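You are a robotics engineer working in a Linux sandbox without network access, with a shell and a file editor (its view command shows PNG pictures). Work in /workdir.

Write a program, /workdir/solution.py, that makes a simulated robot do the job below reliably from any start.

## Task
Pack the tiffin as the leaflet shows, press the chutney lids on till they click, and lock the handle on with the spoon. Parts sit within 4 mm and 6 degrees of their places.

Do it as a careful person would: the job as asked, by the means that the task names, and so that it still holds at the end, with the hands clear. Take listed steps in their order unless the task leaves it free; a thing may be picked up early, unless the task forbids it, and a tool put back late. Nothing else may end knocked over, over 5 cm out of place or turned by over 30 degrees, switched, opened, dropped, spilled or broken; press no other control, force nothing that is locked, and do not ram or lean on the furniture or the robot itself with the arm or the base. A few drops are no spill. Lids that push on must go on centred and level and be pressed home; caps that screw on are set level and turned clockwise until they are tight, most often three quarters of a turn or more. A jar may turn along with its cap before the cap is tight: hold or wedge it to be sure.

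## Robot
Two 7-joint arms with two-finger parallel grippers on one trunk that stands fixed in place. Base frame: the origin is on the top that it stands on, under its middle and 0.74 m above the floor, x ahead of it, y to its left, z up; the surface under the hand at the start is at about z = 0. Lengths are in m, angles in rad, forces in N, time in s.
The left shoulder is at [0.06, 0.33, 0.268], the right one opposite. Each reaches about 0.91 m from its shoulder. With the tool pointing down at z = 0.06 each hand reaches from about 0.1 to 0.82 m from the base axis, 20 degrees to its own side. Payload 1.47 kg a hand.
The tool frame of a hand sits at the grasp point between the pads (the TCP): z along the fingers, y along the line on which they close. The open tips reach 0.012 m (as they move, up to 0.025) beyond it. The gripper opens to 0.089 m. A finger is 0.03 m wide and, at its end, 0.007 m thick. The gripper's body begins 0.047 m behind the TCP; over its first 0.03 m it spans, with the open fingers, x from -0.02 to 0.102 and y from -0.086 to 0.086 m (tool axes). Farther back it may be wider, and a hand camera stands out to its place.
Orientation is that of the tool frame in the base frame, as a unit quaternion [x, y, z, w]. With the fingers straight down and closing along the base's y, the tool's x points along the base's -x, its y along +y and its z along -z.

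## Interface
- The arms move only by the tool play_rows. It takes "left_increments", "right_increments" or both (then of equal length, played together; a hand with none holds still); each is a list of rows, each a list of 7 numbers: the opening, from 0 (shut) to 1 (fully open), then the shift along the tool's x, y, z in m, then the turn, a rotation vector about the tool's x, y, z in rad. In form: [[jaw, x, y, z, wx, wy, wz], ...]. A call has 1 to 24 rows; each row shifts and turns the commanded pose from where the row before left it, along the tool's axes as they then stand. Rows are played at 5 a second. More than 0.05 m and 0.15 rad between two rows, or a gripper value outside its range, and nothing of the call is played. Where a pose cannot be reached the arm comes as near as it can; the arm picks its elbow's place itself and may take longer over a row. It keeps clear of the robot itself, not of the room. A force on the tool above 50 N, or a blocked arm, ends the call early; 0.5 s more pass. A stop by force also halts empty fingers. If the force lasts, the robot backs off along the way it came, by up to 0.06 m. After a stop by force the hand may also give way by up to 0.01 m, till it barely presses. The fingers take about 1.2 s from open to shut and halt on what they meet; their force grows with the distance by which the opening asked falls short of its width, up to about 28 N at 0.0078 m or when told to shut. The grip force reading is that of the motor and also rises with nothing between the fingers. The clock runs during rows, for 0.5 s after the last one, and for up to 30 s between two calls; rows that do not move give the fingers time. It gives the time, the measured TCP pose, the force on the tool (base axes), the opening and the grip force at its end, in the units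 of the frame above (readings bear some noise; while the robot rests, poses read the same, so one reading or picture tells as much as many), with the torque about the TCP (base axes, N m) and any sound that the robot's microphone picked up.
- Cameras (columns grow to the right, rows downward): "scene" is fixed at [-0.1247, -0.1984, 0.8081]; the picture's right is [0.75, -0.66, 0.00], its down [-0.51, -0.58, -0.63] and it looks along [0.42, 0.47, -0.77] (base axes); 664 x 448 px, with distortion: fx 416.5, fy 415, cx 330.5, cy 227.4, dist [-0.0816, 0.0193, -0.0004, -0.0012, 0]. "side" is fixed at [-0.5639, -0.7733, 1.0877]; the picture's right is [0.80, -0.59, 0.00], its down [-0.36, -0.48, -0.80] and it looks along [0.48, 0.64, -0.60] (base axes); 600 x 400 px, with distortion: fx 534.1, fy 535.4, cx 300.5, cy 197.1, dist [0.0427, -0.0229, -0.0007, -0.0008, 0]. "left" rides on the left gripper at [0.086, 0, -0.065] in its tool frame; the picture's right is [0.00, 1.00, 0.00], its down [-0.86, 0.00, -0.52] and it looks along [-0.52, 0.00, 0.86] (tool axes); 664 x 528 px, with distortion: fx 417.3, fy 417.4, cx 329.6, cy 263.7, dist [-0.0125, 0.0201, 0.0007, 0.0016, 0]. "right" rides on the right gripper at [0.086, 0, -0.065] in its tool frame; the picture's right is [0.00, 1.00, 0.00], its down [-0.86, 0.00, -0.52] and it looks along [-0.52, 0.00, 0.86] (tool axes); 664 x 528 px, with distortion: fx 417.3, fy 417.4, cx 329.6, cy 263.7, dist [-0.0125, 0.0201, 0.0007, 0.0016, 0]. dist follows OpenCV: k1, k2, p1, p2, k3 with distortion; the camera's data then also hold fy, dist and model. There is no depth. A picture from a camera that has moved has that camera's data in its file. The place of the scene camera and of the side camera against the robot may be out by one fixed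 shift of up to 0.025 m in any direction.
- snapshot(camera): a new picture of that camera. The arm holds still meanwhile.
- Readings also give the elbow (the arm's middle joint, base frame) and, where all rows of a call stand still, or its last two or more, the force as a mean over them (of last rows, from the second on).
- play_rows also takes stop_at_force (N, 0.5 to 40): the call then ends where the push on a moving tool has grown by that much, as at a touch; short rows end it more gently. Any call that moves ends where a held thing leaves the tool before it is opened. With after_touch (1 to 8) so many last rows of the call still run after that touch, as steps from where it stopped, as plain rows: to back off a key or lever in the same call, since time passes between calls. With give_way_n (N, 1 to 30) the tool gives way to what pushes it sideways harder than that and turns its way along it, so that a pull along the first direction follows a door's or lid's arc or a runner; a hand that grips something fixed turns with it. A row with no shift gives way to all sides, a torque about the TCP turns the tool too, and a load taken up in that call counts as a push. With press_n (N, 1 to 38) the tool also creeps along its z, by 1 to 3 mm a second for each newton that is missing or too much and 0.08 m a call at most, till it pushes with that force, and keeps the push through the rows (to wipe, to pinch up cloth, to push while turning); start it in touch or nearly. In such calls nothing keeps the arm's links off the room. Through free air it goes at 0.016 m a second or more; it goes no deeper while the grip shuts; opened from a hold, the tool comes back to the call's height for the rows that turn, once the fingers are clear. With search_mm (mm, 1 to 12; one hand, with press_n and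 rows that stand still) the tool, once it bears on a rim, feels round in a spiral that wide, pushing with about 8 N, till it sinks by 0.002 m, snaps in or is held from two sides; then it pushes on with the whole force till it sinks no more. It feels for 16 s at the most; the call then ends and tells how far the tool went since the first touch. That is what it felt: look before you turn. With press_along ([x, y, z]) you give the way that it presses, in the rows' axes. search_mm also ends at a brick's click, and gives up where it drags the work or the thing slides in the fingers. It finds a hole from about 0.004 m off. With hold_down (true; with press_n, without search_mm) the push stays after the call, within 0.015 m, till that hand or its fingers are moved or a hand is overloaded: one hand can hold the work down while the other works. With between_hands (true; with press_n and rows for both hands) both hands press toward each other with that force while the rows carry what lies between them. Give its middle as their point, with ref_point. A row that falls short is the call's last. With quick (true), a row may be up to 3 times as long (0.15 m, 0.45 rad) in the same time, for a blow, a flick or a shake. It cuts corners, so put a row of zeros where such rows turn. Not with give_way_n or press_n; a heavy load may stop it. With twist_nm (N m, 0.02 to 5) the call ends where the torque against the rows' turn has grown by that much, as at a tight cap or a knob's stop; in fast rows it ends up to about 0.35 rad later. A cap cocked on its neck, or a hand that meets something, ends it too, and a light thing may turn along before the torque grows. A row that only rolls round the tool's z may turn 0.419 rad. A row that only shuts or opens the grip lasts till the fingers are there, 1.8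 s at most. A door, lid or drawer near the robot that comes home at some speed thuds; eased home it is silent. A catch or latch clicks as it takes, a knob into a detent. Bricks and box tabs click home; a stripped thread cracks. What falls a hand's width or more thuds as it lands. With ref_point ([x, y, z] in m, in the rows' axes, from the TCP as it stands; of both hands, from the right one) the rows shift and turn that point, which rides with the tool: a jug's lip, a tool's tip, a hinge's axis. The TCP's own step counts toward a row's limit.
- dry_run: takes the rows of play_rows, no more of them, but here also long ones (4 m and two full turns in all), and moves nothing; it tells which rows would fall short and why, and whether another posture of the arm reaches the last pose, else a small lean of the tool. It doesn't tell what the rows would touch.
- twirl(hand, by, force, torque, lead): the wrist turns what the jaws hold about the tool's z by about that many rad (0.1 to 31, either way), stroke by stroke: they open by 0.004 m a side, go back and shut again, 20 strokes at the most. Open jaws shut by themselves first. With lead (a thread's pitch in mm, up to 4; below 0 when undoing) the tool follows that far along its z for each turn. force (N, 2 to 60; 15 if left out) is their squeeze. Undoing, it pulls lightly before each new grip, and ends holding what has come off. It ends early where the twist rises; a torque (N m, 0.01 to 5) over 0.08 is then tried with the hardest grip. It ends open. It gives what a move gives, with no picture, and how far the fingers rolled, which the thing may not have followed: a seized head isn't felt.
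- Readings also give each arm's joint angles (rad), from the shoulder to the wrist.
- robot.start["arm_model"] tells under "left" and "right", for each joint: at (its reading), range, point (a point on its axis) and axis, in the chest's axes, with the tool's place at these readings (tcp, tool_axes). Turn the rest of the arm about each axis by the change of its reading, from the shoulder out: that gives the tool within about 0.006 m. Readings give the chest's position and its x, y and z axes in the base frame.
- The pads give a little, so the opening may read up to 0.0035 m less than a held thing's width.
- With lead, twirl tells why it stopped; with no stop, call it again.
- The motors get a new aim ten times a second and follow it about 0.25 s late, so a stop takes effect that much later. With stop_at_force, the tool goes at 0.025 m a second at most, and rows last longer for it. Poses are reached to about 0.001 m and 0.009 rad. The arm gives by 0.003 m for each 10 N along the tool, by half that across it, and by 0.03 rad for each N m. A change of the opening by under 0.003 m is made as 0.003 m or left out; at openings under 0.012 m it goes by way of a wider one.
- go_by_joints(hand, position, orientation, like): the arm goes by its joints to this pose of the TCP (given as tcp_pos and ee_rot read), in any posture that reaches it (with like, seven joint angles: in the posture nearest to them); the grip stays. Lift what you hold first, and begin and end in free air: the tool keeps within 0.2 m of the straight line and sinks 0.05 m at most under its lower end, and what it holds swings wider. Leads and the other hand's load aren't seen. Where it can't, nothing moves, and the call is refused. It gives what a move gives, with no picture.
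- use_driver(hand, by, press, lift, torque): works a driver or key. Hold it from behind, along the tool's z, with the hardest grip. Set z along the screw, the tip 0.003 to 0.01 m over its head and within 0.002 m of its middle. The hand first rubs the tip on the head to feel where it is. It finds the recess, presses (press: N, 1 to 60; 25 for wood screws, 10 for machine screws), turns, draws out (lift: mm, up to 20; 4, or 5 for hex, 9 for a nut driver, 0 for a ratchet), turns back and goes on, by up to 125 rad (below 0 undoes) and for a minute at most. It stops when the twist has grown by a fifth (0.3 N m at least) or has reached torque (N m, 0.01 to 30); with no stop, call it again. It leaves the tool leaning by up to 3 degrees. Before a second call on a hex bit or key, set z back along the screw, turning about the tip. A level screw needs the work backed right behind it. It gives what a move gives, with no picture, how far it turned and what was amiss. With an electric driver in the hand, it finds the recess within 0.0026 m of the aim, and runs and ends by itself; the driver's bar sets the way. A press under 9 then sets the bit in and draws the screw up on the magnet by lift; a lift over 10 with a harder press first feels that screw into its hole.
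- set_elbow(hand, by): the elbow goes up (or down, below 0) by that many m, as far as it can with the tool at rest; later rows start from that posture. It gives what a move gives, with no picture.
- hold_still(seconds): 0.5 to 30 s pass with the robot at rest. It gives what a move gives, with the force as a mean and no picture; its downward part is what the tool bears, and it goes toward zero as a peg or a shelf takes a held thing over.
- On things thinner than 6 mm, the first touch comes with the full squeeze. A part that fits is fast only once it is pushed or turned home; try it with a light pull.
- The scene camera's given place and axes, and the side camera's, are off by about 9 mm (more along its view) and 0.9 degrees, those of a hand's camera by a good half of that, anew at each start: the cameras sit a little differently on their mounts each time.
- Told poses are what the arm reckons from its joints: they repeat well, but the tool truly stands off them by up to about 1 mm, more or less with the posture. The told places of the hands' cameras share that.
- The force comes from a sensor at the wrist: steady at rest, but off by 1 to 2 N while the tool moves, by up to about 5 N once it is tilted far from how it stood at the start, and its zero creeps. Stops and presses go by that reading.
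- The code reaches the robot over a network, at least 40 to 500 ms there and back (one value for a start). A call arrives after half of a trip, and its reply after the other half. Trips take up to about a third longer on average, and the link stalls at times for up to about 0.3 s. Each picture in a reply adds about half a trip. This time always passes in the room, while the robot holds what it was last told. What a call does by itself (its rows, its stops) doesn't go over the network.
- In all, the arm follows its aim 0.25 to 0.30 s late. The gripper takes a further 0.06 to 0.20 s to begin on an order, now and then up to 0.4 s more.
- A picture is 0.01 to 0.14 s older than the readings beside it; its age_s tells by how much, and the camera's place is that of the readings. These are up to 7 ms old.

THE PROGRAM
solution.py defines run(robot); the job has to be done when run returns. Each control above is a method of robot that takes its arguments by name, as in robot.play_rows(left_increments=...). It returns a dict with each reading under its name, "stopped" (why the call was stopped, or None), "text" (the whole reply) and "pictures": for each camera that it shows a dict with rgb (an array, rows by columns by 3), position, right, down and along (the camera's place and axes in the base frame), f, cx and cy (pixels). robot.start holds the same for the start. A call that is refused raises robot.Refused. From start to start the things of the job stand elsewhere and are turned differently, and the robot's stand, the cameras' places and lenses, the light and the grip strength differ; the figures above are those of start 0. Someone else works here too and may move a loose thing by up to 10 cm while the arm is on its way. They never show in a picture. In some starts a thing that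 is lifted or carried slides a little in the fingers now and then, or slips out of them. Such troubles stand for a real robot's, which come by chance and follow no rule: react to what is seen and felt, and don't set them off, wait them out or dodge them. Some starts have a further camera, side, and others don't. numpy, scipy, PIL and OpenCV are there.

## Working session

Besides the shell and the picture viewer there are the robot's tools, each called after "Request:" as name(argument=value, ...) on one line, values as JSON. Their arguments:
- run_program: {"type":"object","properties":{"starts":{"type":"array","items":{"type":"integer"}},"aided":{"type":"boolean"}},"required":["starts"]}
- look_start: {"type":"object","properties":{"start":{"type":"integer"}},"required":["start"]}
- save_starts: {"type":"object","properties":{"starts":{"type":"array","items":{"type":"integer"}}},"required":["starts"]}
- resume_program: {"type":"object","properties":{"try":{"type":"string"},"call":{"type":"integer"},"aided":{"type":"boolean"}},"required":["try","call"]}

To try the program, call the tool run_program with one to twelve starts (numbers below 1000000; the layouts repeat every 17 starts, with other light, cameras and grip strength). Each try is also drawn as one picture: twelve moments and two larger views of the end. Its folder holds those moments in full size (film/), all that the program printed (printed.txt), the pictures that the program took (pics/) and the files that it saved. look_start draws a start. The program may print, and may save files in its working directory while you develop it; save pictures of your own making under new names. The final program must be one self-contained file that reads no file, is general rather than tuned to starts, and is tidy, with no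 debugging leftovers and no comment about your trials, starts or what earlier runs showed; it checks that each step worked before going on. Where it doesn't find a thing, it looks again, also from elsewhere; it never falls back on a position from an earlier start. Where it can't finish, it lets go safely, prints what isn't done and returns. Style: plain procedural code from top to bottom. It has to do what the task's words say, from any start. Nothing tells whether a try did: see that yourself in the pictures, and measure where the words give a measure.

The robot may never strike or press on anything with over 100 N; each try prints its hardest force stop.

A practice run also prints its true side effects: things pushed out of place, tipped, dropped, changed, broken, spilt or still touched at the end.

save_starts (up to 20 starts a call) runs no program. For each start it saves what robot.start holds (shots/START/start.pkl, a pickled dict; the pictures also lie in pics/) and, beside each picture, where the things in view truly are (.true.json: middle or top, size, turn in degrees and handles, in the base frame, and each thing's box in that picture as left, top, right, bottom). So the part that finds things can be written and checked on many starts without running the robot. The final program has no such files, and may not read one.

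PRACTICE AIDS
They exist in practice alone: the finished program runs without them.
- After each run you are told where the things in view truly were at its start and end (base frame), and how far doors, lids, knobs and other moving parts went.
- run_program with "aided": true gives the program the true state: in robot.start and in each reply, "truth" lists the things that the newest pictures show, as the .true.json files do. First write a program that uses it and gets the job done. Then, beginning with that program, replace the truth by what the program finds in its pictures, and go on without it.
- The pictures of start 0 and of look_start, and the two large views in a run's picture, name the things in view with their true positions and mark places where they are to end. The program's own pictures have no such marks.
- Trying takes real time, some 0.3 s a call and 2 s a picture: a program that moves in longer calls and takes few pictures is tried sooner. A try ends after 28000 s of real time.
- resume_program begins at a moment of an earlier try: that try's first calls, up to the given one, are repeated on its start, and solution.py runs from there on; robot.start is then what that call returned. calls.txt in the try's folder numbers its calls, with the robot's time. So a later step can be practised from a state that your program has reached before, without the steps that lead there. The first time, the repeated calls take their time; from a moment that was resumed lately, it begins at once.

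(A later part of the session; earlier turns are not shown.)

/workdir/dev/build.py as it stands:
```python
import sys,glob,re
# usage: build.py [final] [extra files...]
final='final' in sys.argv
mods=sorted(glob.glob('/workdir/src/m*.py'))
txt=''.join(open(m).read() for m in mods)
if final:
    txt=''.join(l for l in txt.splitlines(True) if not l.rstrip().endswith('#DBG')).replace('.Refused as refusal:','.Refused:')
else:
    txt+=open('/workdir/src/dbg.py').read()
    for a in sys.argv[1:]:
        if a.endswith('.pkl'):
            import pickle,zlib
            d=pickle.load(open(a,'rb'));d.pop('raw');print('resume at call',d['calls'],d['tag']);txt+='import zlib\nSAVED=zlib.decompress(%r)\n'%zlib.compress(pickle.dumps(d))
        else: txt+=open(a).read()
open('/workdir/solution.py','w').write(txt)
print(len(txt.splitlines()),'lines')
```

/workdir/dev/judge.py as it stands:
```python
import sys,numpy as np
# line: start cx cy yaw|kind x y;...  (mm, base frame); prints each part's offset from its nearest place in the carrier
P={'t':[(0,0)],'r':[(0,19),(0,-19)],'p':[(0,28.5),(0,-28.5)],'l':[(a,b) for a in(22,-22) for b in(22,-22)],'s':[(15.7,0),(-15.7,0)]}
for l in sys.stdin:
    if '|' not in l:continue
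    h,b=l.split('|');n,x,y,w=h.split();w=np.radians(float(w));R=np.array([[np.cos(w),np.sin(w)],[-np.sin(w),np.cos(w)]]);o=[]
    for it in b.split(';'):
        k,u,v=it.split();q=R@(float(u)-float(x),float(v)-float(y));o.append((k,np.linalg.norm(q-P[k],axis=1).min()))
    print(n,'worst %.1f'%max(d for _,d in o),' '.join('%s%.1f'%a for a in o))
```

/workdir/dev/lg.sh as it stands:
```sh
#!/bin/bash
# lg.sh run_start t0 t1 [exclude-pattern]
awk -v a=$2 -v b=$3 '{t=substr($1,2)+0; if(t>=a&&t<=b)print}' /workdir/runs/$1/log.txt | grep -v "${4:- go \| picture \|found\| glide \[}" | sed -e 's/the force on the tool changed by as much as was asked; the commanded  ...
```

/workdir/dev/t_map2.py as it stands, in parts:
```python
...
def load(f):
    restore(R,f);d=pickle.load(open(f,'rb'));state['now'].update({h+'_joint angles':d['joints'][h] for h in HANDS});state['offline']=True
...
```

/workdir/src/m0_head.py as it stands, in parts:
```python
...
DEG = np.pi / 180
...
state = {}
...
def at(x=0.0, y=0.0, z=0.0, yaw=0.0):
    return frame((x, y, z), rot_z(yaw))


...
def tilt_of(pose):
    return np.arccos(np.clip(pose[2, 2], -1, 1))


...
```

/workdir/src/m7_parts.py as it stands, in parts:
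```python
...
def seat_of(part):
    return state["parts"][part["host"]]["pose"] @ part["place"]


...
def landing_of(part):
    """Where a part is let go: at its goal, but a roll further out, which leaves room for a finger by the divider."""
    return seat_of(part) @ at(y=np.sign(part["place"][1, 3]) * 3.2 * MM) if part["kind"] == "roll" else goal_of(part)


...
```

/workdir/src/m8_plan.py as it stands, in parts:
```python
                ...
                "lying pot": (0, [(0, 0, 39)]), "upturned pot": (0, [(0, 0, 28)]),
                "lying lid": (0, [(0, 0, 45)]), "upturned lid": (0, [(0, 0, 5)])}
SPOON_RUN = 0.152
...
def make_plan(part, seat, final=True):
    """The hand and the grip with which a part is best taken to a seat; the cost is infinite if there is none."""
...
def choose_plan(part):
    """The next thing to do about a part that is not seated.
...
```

```bash
cd /workdir; dev/lg.sh 066_start87 1643 1880 "found\| go \| route " | grep -v "picture.*search" | head -70; echo; dev/lg.sh 066_start87 524 1210 "found\| go \| route \| glide \[" | grep -v "picture" | head -60
```

```text
[1680.0] glide [ 663.8 -100.4 84.2] [ 1.2 -0.1 -0.2 -1.7 0.8 0.4] [-2. 0.2 -0.3] 0.0544
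[1681.5] picture 134 left pick green pot
[1681.5] track green pot 0.69 moved [-0. 1.2 -0.2 0. 0. 0. ] true [-0.8 0.6 0.9] y0.0 t89/89 pick green pot
[1683.9] glide [ 663.9 -101.6 63.2] [ 1.3 0.4 -0.2 0.1 0.8 1.3] [-2.3 0.2 0.1] 0.0544
[1687.6] glide [ 663.5 -101.4 27.2] [ 1.2 -0.6 -0.6 0.1 -1.9 1.3] [-2. 0.2 -0.1] 0.0544
[1687.6] pick miss [-0.2 0.8 0.3]
[1691.5] grip 0.0345 0.0381 12.7 [-1.8 0.3 0.1]
[1692.6] glide [ 663.5 -101.4 33.2] [ 1.1 0. -0.2 -2.6 -1.9 2.2] [-1.9 0.1 -0.5] 0.0381
[1694.1] picture 135 left pick green pot
[1703.3] glide [ 663.5 -101.4 201.4] [ 0.1 0.1 0. -1.7 -1.9 0.4] [-1.9 0.2 -0.5] 0.0381
[1715.3] glide [347.2 187.2 89.7] [-0.4 -0.6 0.2 1.8 2.3 -4.5] [-1.6 0.6 0. ] 0.0381
[1716.7] picture 136 left hold green pot
[1716.7] hold green pot 0.91 0.92 slid [-0.1 0.1 0.3 -0.1 -0.6 8.7] true [ 0.4 -0.8 -0.1] y0.0 t90/90 0.0381
[1718.5] glide [347. 186.7 89.5] [ 0.1 -0.8 0.4 1.8 -3.9 -4.5] [-1.5 0.5 0.2] 0.0381
[1722.2] glide [347. 186.7 45.8] [-0.2 0.1 -0.2 1. -3.5 -2.8] [-1.3 0.7 0.3] 0.0381
[1723.4] glide [347. 186.9 42.8] [ 0. 0.3 -0.1 1.8 -3.9 -4.5] [-1.6 0.5 0.4] 0.0381
[1724.5] glide [346.9 186.9 39.7] [-0.2 0.6 -0.2 1. -3.5 -2.8] [-1.6 0.6 0.5] 0.0381
[1729.1] said play_rows stopped in row 18 (left hand): FORCE
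[1729.1] glide stop [ 0.2 -0.2 3.4] [-1.4 0.3 0.9]
[1729.1] lowered green pot [0. 0.] -0.1 at [0. 0.2] lead [-0.1 0.5 -0. ] [-1.4 0.3 0.9] [-0.1, -0.09, -0.14]
[1734.4] glide [346.9 187.1 89.7] [-0.7 -0.3 0.2 6.2 1.2 1.7] [-1.2 0.6 0.8] 0.044
[1756.9] ! search green pot 0 0.69 [0.3495 0.1921 0.0179] 90 [-1.2 -0.4 -1. ] y0.0 t89/90
[1756.9] ! step green pot [350. 192. 18.] 90 true [-1.2 -0.4 -1. ] y0.0 t89/90
[1791.5] glide [371.2 213.8 86.6] [-1.2 -0. 0.4 3.5 1.3 1.9] [-1.3 -0.5 1.3] 0.054
[1793.0] picture 141 left pick green pot
[1793.0] track green pot 0.4 moved [-0. 0.2 -2.3 0. 0. 0. ] true [1.2 0.2 1.3] y0.0 t89/90 pick green pot
[1795.5] glide [369.7 212. 65.6] [-0.9 -0.7 -0.4 3.5 1.3 1.9] [-1.4 -0.5 0.8] 0.054
[1799.2] glide [370.2 212.2 29.9] [-0.7 -0.5 -0. 1.1 0.8 0.8] [-1.5 -0.4 1.2] 0.054
[1799.2] pick miss [-0.3 0.2 -0.2]
[1803.4] grip 0.0345 0.0381 12.0 [-1.5 -0.2 1.6]
[1804.6] REBASE [-2. -0.4 0.7]
[1805.8] SHOVED mint chutney pot [3. 0. 0.] play_rows
[1805.8] glide [370.2 212.2 35.9] [ 0.3 0.3 -0.5 1.1 0.8 0.8] [-1.4 -0.2 0.7] 0.0381
[1807.2] picture 142 left pick green pot
[1816.3] REBASE [ 1.7 1. -1.1]
[1817.4] glide [370.2 212.2 203.7] [-0.2 0.6 -0.2 3.5 1.3 1.9] [-1.1 -0.3 0.3] 0.0381
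[1831.2] glide [360. 183.4 92.8] [ 0. 0.1 -0.4 -3.5 -3.5 2.7] [-0.8 0.5 0.4] 0.0381
[1832.6] picture 143 left hold green pot
[1832.6] hold green pot 0.74 0.74 slid [ 0.1 0.3 -0. -0.3 5.9 0.3] true [0.5 0.8 3.7] y0.0 t89/90 0.0381
[1834.5] glide [360.3 182.4 92.5] [-0.7 0.5 -0.1 -3.5 -2.5 2.7] [-0.9 0.7 0.4] 0.0381
[1836.0] glide [360.3 182.4 79.4] [-0.3 0.2 0.4 -2.2 -4.8 2.3] [-0.7 0.4 0.6] 0.0381
[1837.4] picture 144 left hold green pot
[1837.4] hold green pot 0.75 0.75 slid [ 0.1 -0. -0.3 0. 6.2 0. ] true [1.2 1. 3.4] y0.0 t89/90 0.0381
[1839.3] glide [359.9 182.3 79.1] [-0.5 -0.2 0.1 -3.5 -1.9 2.7] [-0.9 0.5 0.5] 0.0381
[1842.2] glide [359.9 182.3 48.1] [-0.4 -0.3 -0.5 -2.2 -4.2 2.3] [-0.9 0.3 0.5] 0.0381
[1843.4] glide [359.7 182.4 44.7] [-0.5 -0.2 -0.4 -2.2 -4.2 2.3] [-0.9 0.5 0.5] 0.0381
[1844.5] glide [359.7 182.3 41.6] [-0.7 -0.4 -0.2 -3.5 -1.9 2.7] [-1. 0.5 0.6] 0.0381
[1849.4] said play_rows stopped in row 20 (left hand): FORCE
[1849.4] glide stop [0.4 0.3 2.8] [-0.5 0.4 1.1]
[1849.4] lowered green pot [0. 0.] -1.2 at [ 0.1 -0. ] lead [-0.3 -0.3 -0.6] [-0.5 0.4 1.1] [-0.13, -0.09, -0.05]
[1854.7] glide [359.6 182.1 92.8] [ 0. -0.1 -0.9 -0.4 -2.4 3.1] [-0.7 0.6 0.7] 0.0444
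[1877.7] ! search green pot 0 0.67 [0.3584 0.1824 0.0182] 89 [ 0.7 0.4 -1.4] y0.0 t89/89
[1877.7] ! step green pot [358. 182. 18.] 89 true [ 0.7 0.4 -1.4] y0.0 t89/89

[542.4] REBASE [1. 0.5 1.8]
[564.6] ! way [-25. -43.] lean 140 True
[582.9] ! search red lid 0 0.81 [ 0.7214 -0.0404 0.0101] 180 None
[582.9] ! step red lid [721. -40. 10.] 180 true None
[613.5] REBASE [1.7 0.8 1.7]
[625.5] said play_rows stopped in row 22 (left hand): FORCE
[625.5] glide stop [-0.4 -0.4 1. ] [-1.1 -0.4 1.3]
[626.6] bear [0.4 0.3 0.7]
[627.7] bear [ 0.7 -0.1 1.2]
[629.0] bear [-0.4 0.7 2.8]
[633.9] drag [ -6.9 -12.8] [-0.5 1.6 3.6]
[636.5] drag [-2.4 -3.3] [0.1 0.7 3.6]
[638.2] drag [-0.7 -1.2] [0.1 0.4 3.5]
[639.8] drag [-0.2 -0. ] [-0.3 0.8 3.7]
[650.9] ! way [-25. -43.] lean 140 True
[674.3] ! search red lid 0 0.83 [ 0.6961 -0.0837 0.01 ] 180 None
[674.3] ! step red lid [696. -84. 10.] 180 true None
[714.5] track red lid 0.69 moved [ 4.2 -0.9 0. -0. 0. 0. ] true None pick red lid
[720.7] pick miss [-0.5 0.3 0.6]
[725.0] grip 0.038 0.0448 26.7 [-0.8 -0.2 0.5]
[740.0] ! FAILED red lid None
[755.0] REBASE [-1.8 0.6 0.1]
[759.3] said play_rows stopped in row 16 (left hand): FORCE
[759.3] glide stop [-0.5 -0.3 2.8] [-0.7 -0.5 1. ]
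[770.2] REBASE [-0.8 -1.1 2.3]
[793.7] ! search red lid 0 0.81 [ 0.6968 -0.0836 0.0096] 180 None
[793.7] ! step red lid [697. -84. 10.] 180 true None
[849.7] track red lid 0.65 moved [ 1.9 -1.7 -0. -0. -0. 0. ] true None pick red lid
[855.8] pick miss [ 0.4 0.3 -0.3]
[859.8] grip 0.038 0.0451 27.5 [-0.1 0.4 0.2]
[868.9] REBASE [ 1.8 1.9 -1.3]
[877.0] said go_by_joints heard: thud
[877.0] said go_by_joints stopped (right hand): the held thing left the tool; the commanded pose is now the measured one
[888.9] hold red lid -0.0 -0.0 slid [-0.1 0. 0. 0.1 -2.7 0. ] true None 0.0385
[893.3] hold red lid -0.0 -0.0 slid [-0.1 0. 0.5 0. -1.3 -0. ] true None 0.0385
[896.6] ! FAILED red lid None
[935.9] ! search red lid 0 0.79 [ 0.6788 -0.0316 0.01 ] 180 None
[935.9] ! step red lid [679. -32. 10.] 180 true None
[975.9] track red lid 0.82 moved [-0.7 -1.4 0. -0. -0. -0. ] true None pick red lid
[982.0] pick miss [-0.1 0.3 1. ]
[985.9] grip 0.038 0.0455 27.3 [0.3 0.4 0.1]
[994.9] REBASE [-0.1 1.7 2.4]
[1016.2] hold red lid 0.94 0.95 slid [-0.9 -0.4 0.8 -1.3 -1.6 1.9] true None 0.0451
[1028.9] said play_rows stopped in row 20 (right hand): FORCE
[1028.9] glide stop [-0.3 1.6 3.2] [-0.2 0.1 0.1]
[1028.9] lowered red lid [0. 0.] -0.6 at [0.1 0.6] lead [ 0.3 -1.1 -0.3] [-0.2 0.1 0.1] [0.06, -0.04, -0.02]
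[1056.7] search red lid 0 0.49 [0.3624 0.2346 0.023 ] 90 None
[1176.0] search red lid 1 0.67 [0.3607 0.2367 0.0217] 89 None
[1201.2] ! search red lid 2 0.6 [0.3621 0.2351 0.0239] 88 None
[1201.2] ! step red lid [362. 235. 24.] 88 true None
```

```bash
cd /workdir; dev/lg.sh 066_start87 725 745 "found" | head -20; cat > dev/t_87.py <<'E'
exec(open('/workdir/dev/t_map2.py').read().split("if __name__")[0])
load('runs/066_start87/p141.pkl');part=state['parts']['green pot']
print(part['pose'].round(3),state['parts']['middle tin']['pose'][:3,3])
print('onward to the tin on the table',make_plan(dict(part,pose=at(.36,.24)),landing_of(part))['cost'])
for n in ('lower tin','first roll','second roll','middle tin'):
    q=state['parts'][n];q.update(pose=seat_of(q),packed=True)
t=time.time();p=choose_plan(part);print('with the tin in the carrier',p['cost'],tilt_of(p['spot'])/DEG,time.time()-t)
E
python3 dev/t_87.py
```

```text
[725.0] grip 0.038 0.0448 26.7 [-0.8 -0.2 0.5]
[726.3] glide [687.8 -89.2 35.7] [ 0.9 0.4 -1.3 0.7 1.5 1.2] [-0.8 0. 0.2] 0.0448
[727.7] picture 54 left pick red lid
[737.3] glide [687.8 -89.2 210.9] [ 0. 0.6 0.4 0. 1.6 -0.6] [-0.9 -0.2 0.1] 0.0448
[737.3] route left 0 1
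[737.3] route left 1 3
[740.0] picture 55 left failed
[740.0] ! FAILED red lid None
[740.0] route left 0 1
[741.8] go left [ 1.06 1.03 -0.73 0.88 0. 1.08 -1.95] 0.086 None
[[ 0.002  0.708  0.706  0.35 ]
 [ 0.002 -0.706  0.708  0.192]
 [ 1.     0.    -0.004  0.018]
 [ 0.     0.     0.     1.   ]] [0.2206 0.5951 0.0006]
onward to the tin on the table inf
with the tin in the carrier 3.873699300182886 0.0 5.850841045379639
```

```bash
cd /workdir; sed -i 's/"upturned lid": (0, \[(0, 0, 5)\])/"upturned lid": (0, [(0, 0, 2)])/' src/m8_plan.py; grep -n "upturned lid" src/m8_plan.py; python3 dev/build.py final; python3 dev/lint.py; mkdir -p src_bak9; cp src/*.py solution.py src_bak9/
```

```text
61:                "lying lid": (0, [(0, 0, 45)]), "upturned lid": (0, [(0, 0, 2)])}
2139 lines
unused [] twice []
undefined top side
undefined top lean
undefined top t
undefined top hand
undefined top z
undefined top line
undefined top x
undefined top y
undefined top angle
undefined top pitch
undefined top along
undefined top depth
undefined top heading
undefined top radius
undefined top count
long [1495] debug []
```

Request:
run_program(starts=[89,90,91,92,93,94])

```text
start 89: the program ran to its end; ended at 2405 s after 1205 calls; force stops 0; side effects: none; picture: runs/067_start89/film.png
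truly, at the start (base frame, m): tiffin carrier middle [0.132, 0.089, 0.09], turned 10.0 degrees; two-part tiffin tin middle [0.249, 0.271, 0.025], turned -104.0 degrees; two-part tiffin tin middle [0.144, 0.485, 0.025], turned -116.0 degrees; four-part tiffin tin middle [0.371, 0.441, 0.025], turned 7.0 degrees; shallow tiffin cover middle [0.407, 0.268, 0.009], turned -95.0 degrees; carrying handle middle [0.316, 0.126, 0.025], turned -5.0 degrees; locking spoon middle [0.459, -0.131, 0.019], turned -90.0 degrees; cheela roll middle [0.216, -0.062, 0.015], turned 12.0 degrees; cheela roll middle [0.23, -0.12, 0.015], turned 17.0 degrees; laddu middle [0.214, -0.185, 0.019], turned 104.0 degrees; laddu middle [0.229, -0.245, 0.019], turned 174.0 degrees; laddu middle [0.275, -0.17, 0.019], turned -116.0 degrees; laddu middle [0.289, -0.23, 0.019], turned -46.0 degrees; mint chutney pot middle [0.383, -0.095, 0.014], turned 86.0 degrees; tomato chutney pot middle [0.558, -0.273, 0.014], turned 1.0 degrees; chutney pot lid middle [0.407, 0.009, 0.005], turned 103.0 degrees
truly, at the end (base frame, m): tiffin carrier middle [0.132, 0.089, 0.09], turned 8.0 degrees; two-part tiffin tin middle [0.132, 0.09, 0.029], turned 9.0 degrees; two-part tiffin tin middle [0.132, 0.089, 0.073], turned 8.0 degrees; four-part tiffin tin middle [0.132, 0.089, 0.117], turned 8.0 degrees; shallow tiffin cover middle [0.132, 0.089, 0.145], turned 7.0 degrees; carrying handle middle [0.131, 0.09, 0.178], turned 8.0 degrees; locking spoon middle [0.147, 0.092, 0.161], turned 8.0 degrees; cheela roll middle [0.134, 0.07, 0.021], turned 8.0 degrees; cheela roll middle [0.129, 0.109, 0.021], turned -171.0 degrees; laddu middle [0.107, 0.108, 0.112], turned -20.0 degrees; laddu middle [0.157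, 0.069, 0.112], turned -11.0 degrees; laddu middle [0.151, 0.115, 0.112], turned 64.0 degrees; laddu middle [0.115, 0.064, 0.112], turned 22.0 degrees; mint chutney pot middle [0.136, 0.06, 0.068], turned -56.0 degrees; tomato chutney pot middle [0.128, 0.116, 0.068], turned 144.0 degrees; chutney pot lid middle [0.136, 0.06, 0.08], turned 29.0 degrees
The tiffin is packed and locked.

start 90: the program ran to its end; ended at 2462 s after 1089 calls; force stops 0; side effects: none; picture: runs/067_start90/film.png
truly, at the start (base frame, m): tiffin carrier middle [0.27, 0.11, 0.09], turned -83.0 degrees; two-part tiffin tin middle [0.213, 0.286, 0.025], turned -76.0 degrees; two-part tiffin tin middle [0.157, 0.48, 0.025], turned -7.0 degrees; four-part tiffin tin middle [0.468, 0.462, 0.025], turned 1.0 degrees; shallow tiffin cover middle [0.456, 0.273, 0.009], turned -99.0 degrees; carrying handle middle [0.446, 0.125, 0.025], turned -2.0 degrees; locking spoon middle [0.499, -0.137, 0.019], turned -93.0 degrees; cheela roll middle [0.198, -0.048, 0.015], turned -4.0 degrees; cheela roll middle [0.196, -0.108, 0.015], turned 1.0 degrees; laddu middle [0.163, -0.166, 0.019], turned 88.0 degrees; laddu middle [0.162, -0.228, 0.019], turned 158.0 degrees; laddu middle [0.225, -0.168, 0.019], turned -132.0 degrees; laddu middle [0.224, -0.23, 0.019], turned -62.0 degrees; mint chutney pot middle [0.34, -0.27, 0.014], turned 82.0 degrees; tomato chutney pot middle [0.542, -0.302, 0.014], turned 7.0 degrees; chutney pot lid middle [0.602, -0.163, 0.005], turned 96.0 degrees
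truly, at the end (base frame, m): tiffin carrier middle [0.269, 0.109, 0.09], turned -82.0 degrees; two-part tiffin tin middle [0.269, 0.109, 0.029], turned -83.0 degrees; two-part tiffin tin middle [0.269, 0.109, 0.073], turned -82.0 degrees; four-part tiffin tin middle [0.268, 0.109, 0.117], turned -83.0 degrees; shallow tiffin cover middle [0.267, 0.109, 0.145], turned 98.0 degrees; carrying handle middle [0.269, 0.109, 0.178], turned -83.0 degrees; locking spoon middle [0.27, 0.093, 0.161], turned -83.0 degrees; cheela roll middle [0.288, 0.112, 0.021], turned -82.0 degrees; cheela roll middle [0.249, 0.107, 0.021], turned 97.0 degrees; laddu middle [0.248, 0.085, 0.112], turned 59.0 degrees; laddu middle [0.287, 0.134, 0.112], turned -43.0 degrees; laddu middle [0.243, 0.129, 0.112], turned -112.0 degrees; laddu middle [0.295, 0.09, 0.112], turned 8.0 degrees; mint chutney pot middle [0.24, 0.104, 0.068], turned 30.0 degrees; tomato chutney pot middle [0.297, 0.113, 0.068], turned 60.0 degrees; chutney pot lid middle [0.24, 0.104, 0.08], turned -116.0 degrees
The tiffin is packed and locked.

start 91: the program ran to its end; ended at 2416 s after 1103 calls; force stops 0; side effects: none; picture: runs/067_start91/film.png
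truly, at the start (base frame, m): tiffin carrier middle [0.302, 0.028, 0.09], turned -90.0 degrees; two-part tiffin tin middle [0.295, 0.191, 0.025], turned -83.0 degrees; two-part tiffin tin middle [0.221, 0.397, 0.025], turned 75.0 degrees; four-part tiffin tin middle [0.45, 0.295, 0.025], turned -87.0 degrees; shallow tiffin cover middle [0.449, 0.105, 0.009], turned -84.0 degrees; carrying handle middle [0.464, -0.041, 0.025], turned 0.0 degrees; locking spoon middle [0.493, -0.269, 0.019], turned -96.0 degrees; cheela roll middle [0.299, -0.133, 0.015], turned -2.0 degrees; cheela roll middle [0.299, -0.193, 0.015], turned 3.0 degrees; laddu middle [0.268, -0.252, 0.019], turned 90.0 degrees; laddu middle [0.268, -0.314, 0.019], turned 160.0 degrees; laddu middle [0.33, -0.252, 0.019], turned -130.0 degrees; laddu middle [0.33, -0.314, 0.019], turned -60.0 degrees; mint chutney pot middle [0.156, 0.0, 0.014], turned 48.0 degrees; tomato chutney pot middle [0.424, -0.21, 0.014], turned 34.0 degrees; chutney pot lid middle [0.604, -0.351, 0.005], turned 105.0 degrees
truly, at the end (base frame, m): tiffin carrier middle [0.299, 0.026, 0.09], turned -90.0 degrees; two-part tiffin tin middle [0.299, 0.026, 0.029], turned 89.0 degrees; two-part tiffin tin middle [0.299, 0.026, 0.073], turned 89.0 degrees; four-part tiffin tin middle [0.298, 0.026, 0.117], turned -90.0 degrees; shallow tiffin cover middle [0.299, 0.027, 0.145], turned -91.0 degrees; carrying handle middle [0.3, 0.026, 0.178], turned -90.0 degrees; locking spoon middle [0.299, 0.011, 0.161], turned -89.0 degrees; cheela roll middle [0.321, 0.025, 0.021], turned 88.0 degrees; cheela roll middle [0.277, 0.026, 0.021], turned -92.0 degrees; laddu middle [0.275, 0.004, 0.112], turned -178.0 degrees; laddu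 middle [0.278, 0.048, 0.112], turned 134.0 degrees; laddu middle [0.321, 0.005, 0.112], turned -56.0 degrees; laddu middle [0.321, 0.049, 0.112], turned 61.0 degrees; mint chutney pot middle [0.271, 0.025, 0.068], turned 77.0 degrees; tomato chutney pot middle [0.327, 0.026, 0.068], turned -41.0 degrees; chutney pot lid middle [0.271, 0.025, 0.08], turned -43.0 degrees
The tiffin is packed and locked.

start 92: the program ran to its end; ended at 2398 s after 1212 calls; force stops 0; side effects: none; picture: runs/067_start92/film.png
truly, at the start (base frame, m): tiffin carrier middle [0.294, -0.005, 0.09], turned -94.0 degrees; two-part tiffin tin middle [0.223, 0.166, 0.025], turned -107.0 degrees; two-part tiffin tin middle [0.306, 0.392, 0.025], turned 28.0 degrees; four-part tiffin tin middle [0.504, 0.359, 0.025], turned -87.0 degrees; shallow tiffin cover middle [0.432, 0.17, 0.009], turned -82.0 degrees; carrying handle middle [0.461, -0.025, 0.025], turned 4.0 degrees; locking spoon middle [0.51, -0.208, 0.019], turned -87.0 degrees; cheela roll middle [0.249, -0.174, 0.015], turned -6.0 degrees; cheela roll middle [0.245, -0.234, 0.015], turned -1.0 degrees; laddu middle [0.21, -0.29, 0.019], turned 86.0 degrees; laddu middle [0.206, -0.352, 0.019], turned 156.0 degrees; laddu middle [0.272, -0.295, 0.019], turned -134.0 degrees; laddu middle [0.268, -0.356, 0.019], turned -64.0 degrees; mint chutney pot middle [0.377, -0.206, 0.014], turned 87.0 degrees; tomato chutney pot middle [0.446, -0.14, 0.014], turned -43.0 degrees; chutney pot lid middle [0.361, -0.298, 0.005], turned 82.0 degrees
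truly, at the end (base frame, m): tiffin carrier middle [0.295, -0.005, 0.09], turned -95.0 degrees; two-part tiffin tin middle [0.295, -0.004, 0.029], turned -95.0 degrees; two-part tiffin tin middle [0.295, -0.005, 0.073], turned 85.0 degrees; four-part tiffin tin middle [0.294, -0.004, 0.117], turned 86.0 degrees; shallow tiffin cover middle [0.295, -0.004, 0.145], turned 84.0 degrees; carrying handle middle [0.295, -0.005, 0.178], turned -95.0 degrees; locking spoon middle [0.294, -0.02, 0.161], turned -95.0 degrees; cheela roll middle [0.316, -0.005, 0.021], turned 85.0 degrees; cheela roll middle [0.276, -0.004, 0.021], turned 85.0 degrees; laddu middle [0.271, -0.025, 0.112], turned 152.0 degrees; laddu middle [0.317, 0.02, 0.112], turned 123.0 degrees; laddu middle [0.316, -0.029, 0.112], turned -69.0 degrees; laddu middle [0.273, 0.02, 0.112], turned -167.0 degrees; mint chutney pot middle [0.266, -0.003, 0.068], turned 6.0 degrees; tomato chutney pot middle [0.322, -0.009, 0.068], turned -3.0 degrees; chutney pot lid middle [0.266, -0.003, 0.08], turned 47.0 degrees
The tiffin is packed and locked.

start 93: the program ran to its end; ended at 3121 s after 1773 calls; force stops 0; side effects: none; picture: runs/067_start93/film.png
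truly, at the start (base frame, m): tiffin carrier middle [0.279, 0.103, 0.09], turned 179.0 degrees; two-part tiffin tin middle [0.216, 0.269, 0.025], turned 24.0 degrees; two-part tiffin tin middle [0.318, 0.476, 0.025], turned 31.0 degrees; four-part tiffin tin middle [0.511, 0.455, 0.025], turned 4.0 degrees; shallow tiffin cover middle [0.434, 0.219, 0.009], turned -95.0 degrees; carrying handle middle [0.447, 0.069, 0.025], turned 2.0 degrees; locking spoon middle [0.432, -0.176, 0.019], turned -75.0 degrees; cheela roll middle [0.299, -0.033, 0.015], turned -2.0 degrees; cheela roll middle [0.299, -0.093, 0.015], turned 3.0 degrees; laddu middle [0.268, -0.152, 0.019], turned 90.0 degrees; laddu middle [0.268, -0.214, 0.019], turned 160.0 degrees; laddu middle [0.33, -0.152, 0.019], turned -130.0 degrees; laddu middle [0.33, -0.214, 0.019], turned -60.0 degrees; mint chutney pot middle [0.463, -0.018, 0.014], turned 101.0 degrees; tomato chutney pot middle [0.114, -0.112, 0.014], turned 87.0 degrees; chutney pot lid middle [0.555, -0.243, 0.005], turned -139.0 degrees
truly, at the end (base frame, m): tiffin carrier middle [0.266, 0.102, 0.09], turned 167.0 degrees; two-part tiffin tin middle [0.266, 0.103, 0.029], turned -13.0 degrees; two-part tiffin tin middle [0.266, 0.102, 0.073], turned -13.0 degrees; four-part tiffin tin middle [0.266, 0.103, 0.117], turned -13.0 degrees; shallow tiffin cover middle [0.438, 0.218, 0.009], turned -95.0 degrees; carrying handle middle [0.447, 0.069, 0.025], turned 2.0 degrees; locking spoon middle [0.432, -0.176, 0.019], turned -75.0 degrees; cheela roll middle [0.27, 0.122, 0.021], turned 166.0 degrees; cheela roll middle [0.261, 0.083, 0.021], turned 167.0 degrees; laddu middle [0.25, 0.129, 0.112], turned 35.0 degrees; laddu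 middle [0.282, 0.078, 0.112], turned -25.0 degrees; laddu middle [0.293, 0.12, 0.112], turned 39.0 degrees; laddu middle [0.239, 0.086, 0.112], turned -92.0 degrees; mint chutney pot middle [0.258, 0.073, 0.068], turned 43.0 degrees; tomato chutney pot middle [0.272, 0.13, 0.068], turned -16.0 degrees; chutney pot lid middle [0.272, 0.13, 0.08], turned -70.0 degrees
Not in place: cover, handle, spoon

start 94: the program ran to its end; ended at 2402 s after 1184 calls; force stops 0; side effects: none; picture: runs/067_start94/film.png
truly, at the start (base frame, m): tiffin carrier middle [0.224, 0.083, 0.09], turned -176.0 degrees; two-part tiffin tin middle [0.222, 0.272, 0.025], turned -180.0 degrees; two-part tiffin tin middle [0.169, 0.456, 0.025], turned -175.0 degrees; four-part tiffin tin middle [0.454, 0.375, 0.025], turned -106.0 degrees; shallow tiffin cover middle [0.464, 0.204, 0.009], turned -90.0 degrees; carrying handle middle [0.428, 0.062, 0.025], turned 14.0 degrees; locking spoon middle [0.497, -0.137, 0.019], turned -96.0 degrees; cheela roll middle [0.278, -0.059, 0.015], turned 0.0 degrees; cheela roll middle [0.28, -0.119, 0.015], turned 5.0 degrees; laddu middle [0.251, -0.179, 0.019], turned 92.0 degrees; laddu middle [0.253, -0.241, 0.019], turned 162.0 degrees; laddu middle [0.313, -0.177, 0.019], turned -128.0 degrees; laddu middle [0.315, -0.239, 0.019], turned -58.0 degrees; mint chutney pot middle [0.398, -0.102, 0.014], turned 84.0 degrees; tomato chutney pot middle [0.425, -0.241, 0.014], turned 131.0 degrees; chutney pot lid middle [0.561, -0.245, 0.005], turned -52.0 degrees
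truly, at the end (base frame, m): tiffin carrier middle [0.224, 0.084, 0.09], turned -174.0 degrees; two-part tiffin tin middle [0.224, 0.085, 0.073], turned -174.0 degrees; two-part tiffin tin middle [0.224, 0.085, 0.029], turned 6.0 degrees; four-part tiffin tin middle [0.223, 0.085, 0.117], turned 6.0 degrees; shallow tiffin cover middle [0.223, 0.085, 0.145], turned 6.0 degrees; carrying handle middle [0.224, 0.085, 0.178], turned -175.0 degrees; locking spoon middle [0.24, 0.085, 0.161], turned 6.0 degrees; cheela roll middle [0.223, 0.105, 0.021], turned -174.0 degrees; cheela roll middle [0.227, 0.065, 0.021], turned 5.0 degrees; laddu middle [0.248, 0.064, 0.112], turned -177.0 degrees; laddu middle [0.2, 0.104, 0.112], turned 74.0 degrees; laddu middle [0.203, 0.06, 0.112], turned -139.0 degrees; laddu middle [0.245, 0.11, 0.112], turned 95.0 degrees; mint chutney pot middle [0.225, 0.055, 0.068], turned 74.0 degrees; tomato chutney pot middle [0.221, 0.113, 0.068], turned -13.0 degrees; chutney pot lid middle [0.225, 0.055, 0.08], turned -106.0 degrees
The tiffin is packed and locked.
```

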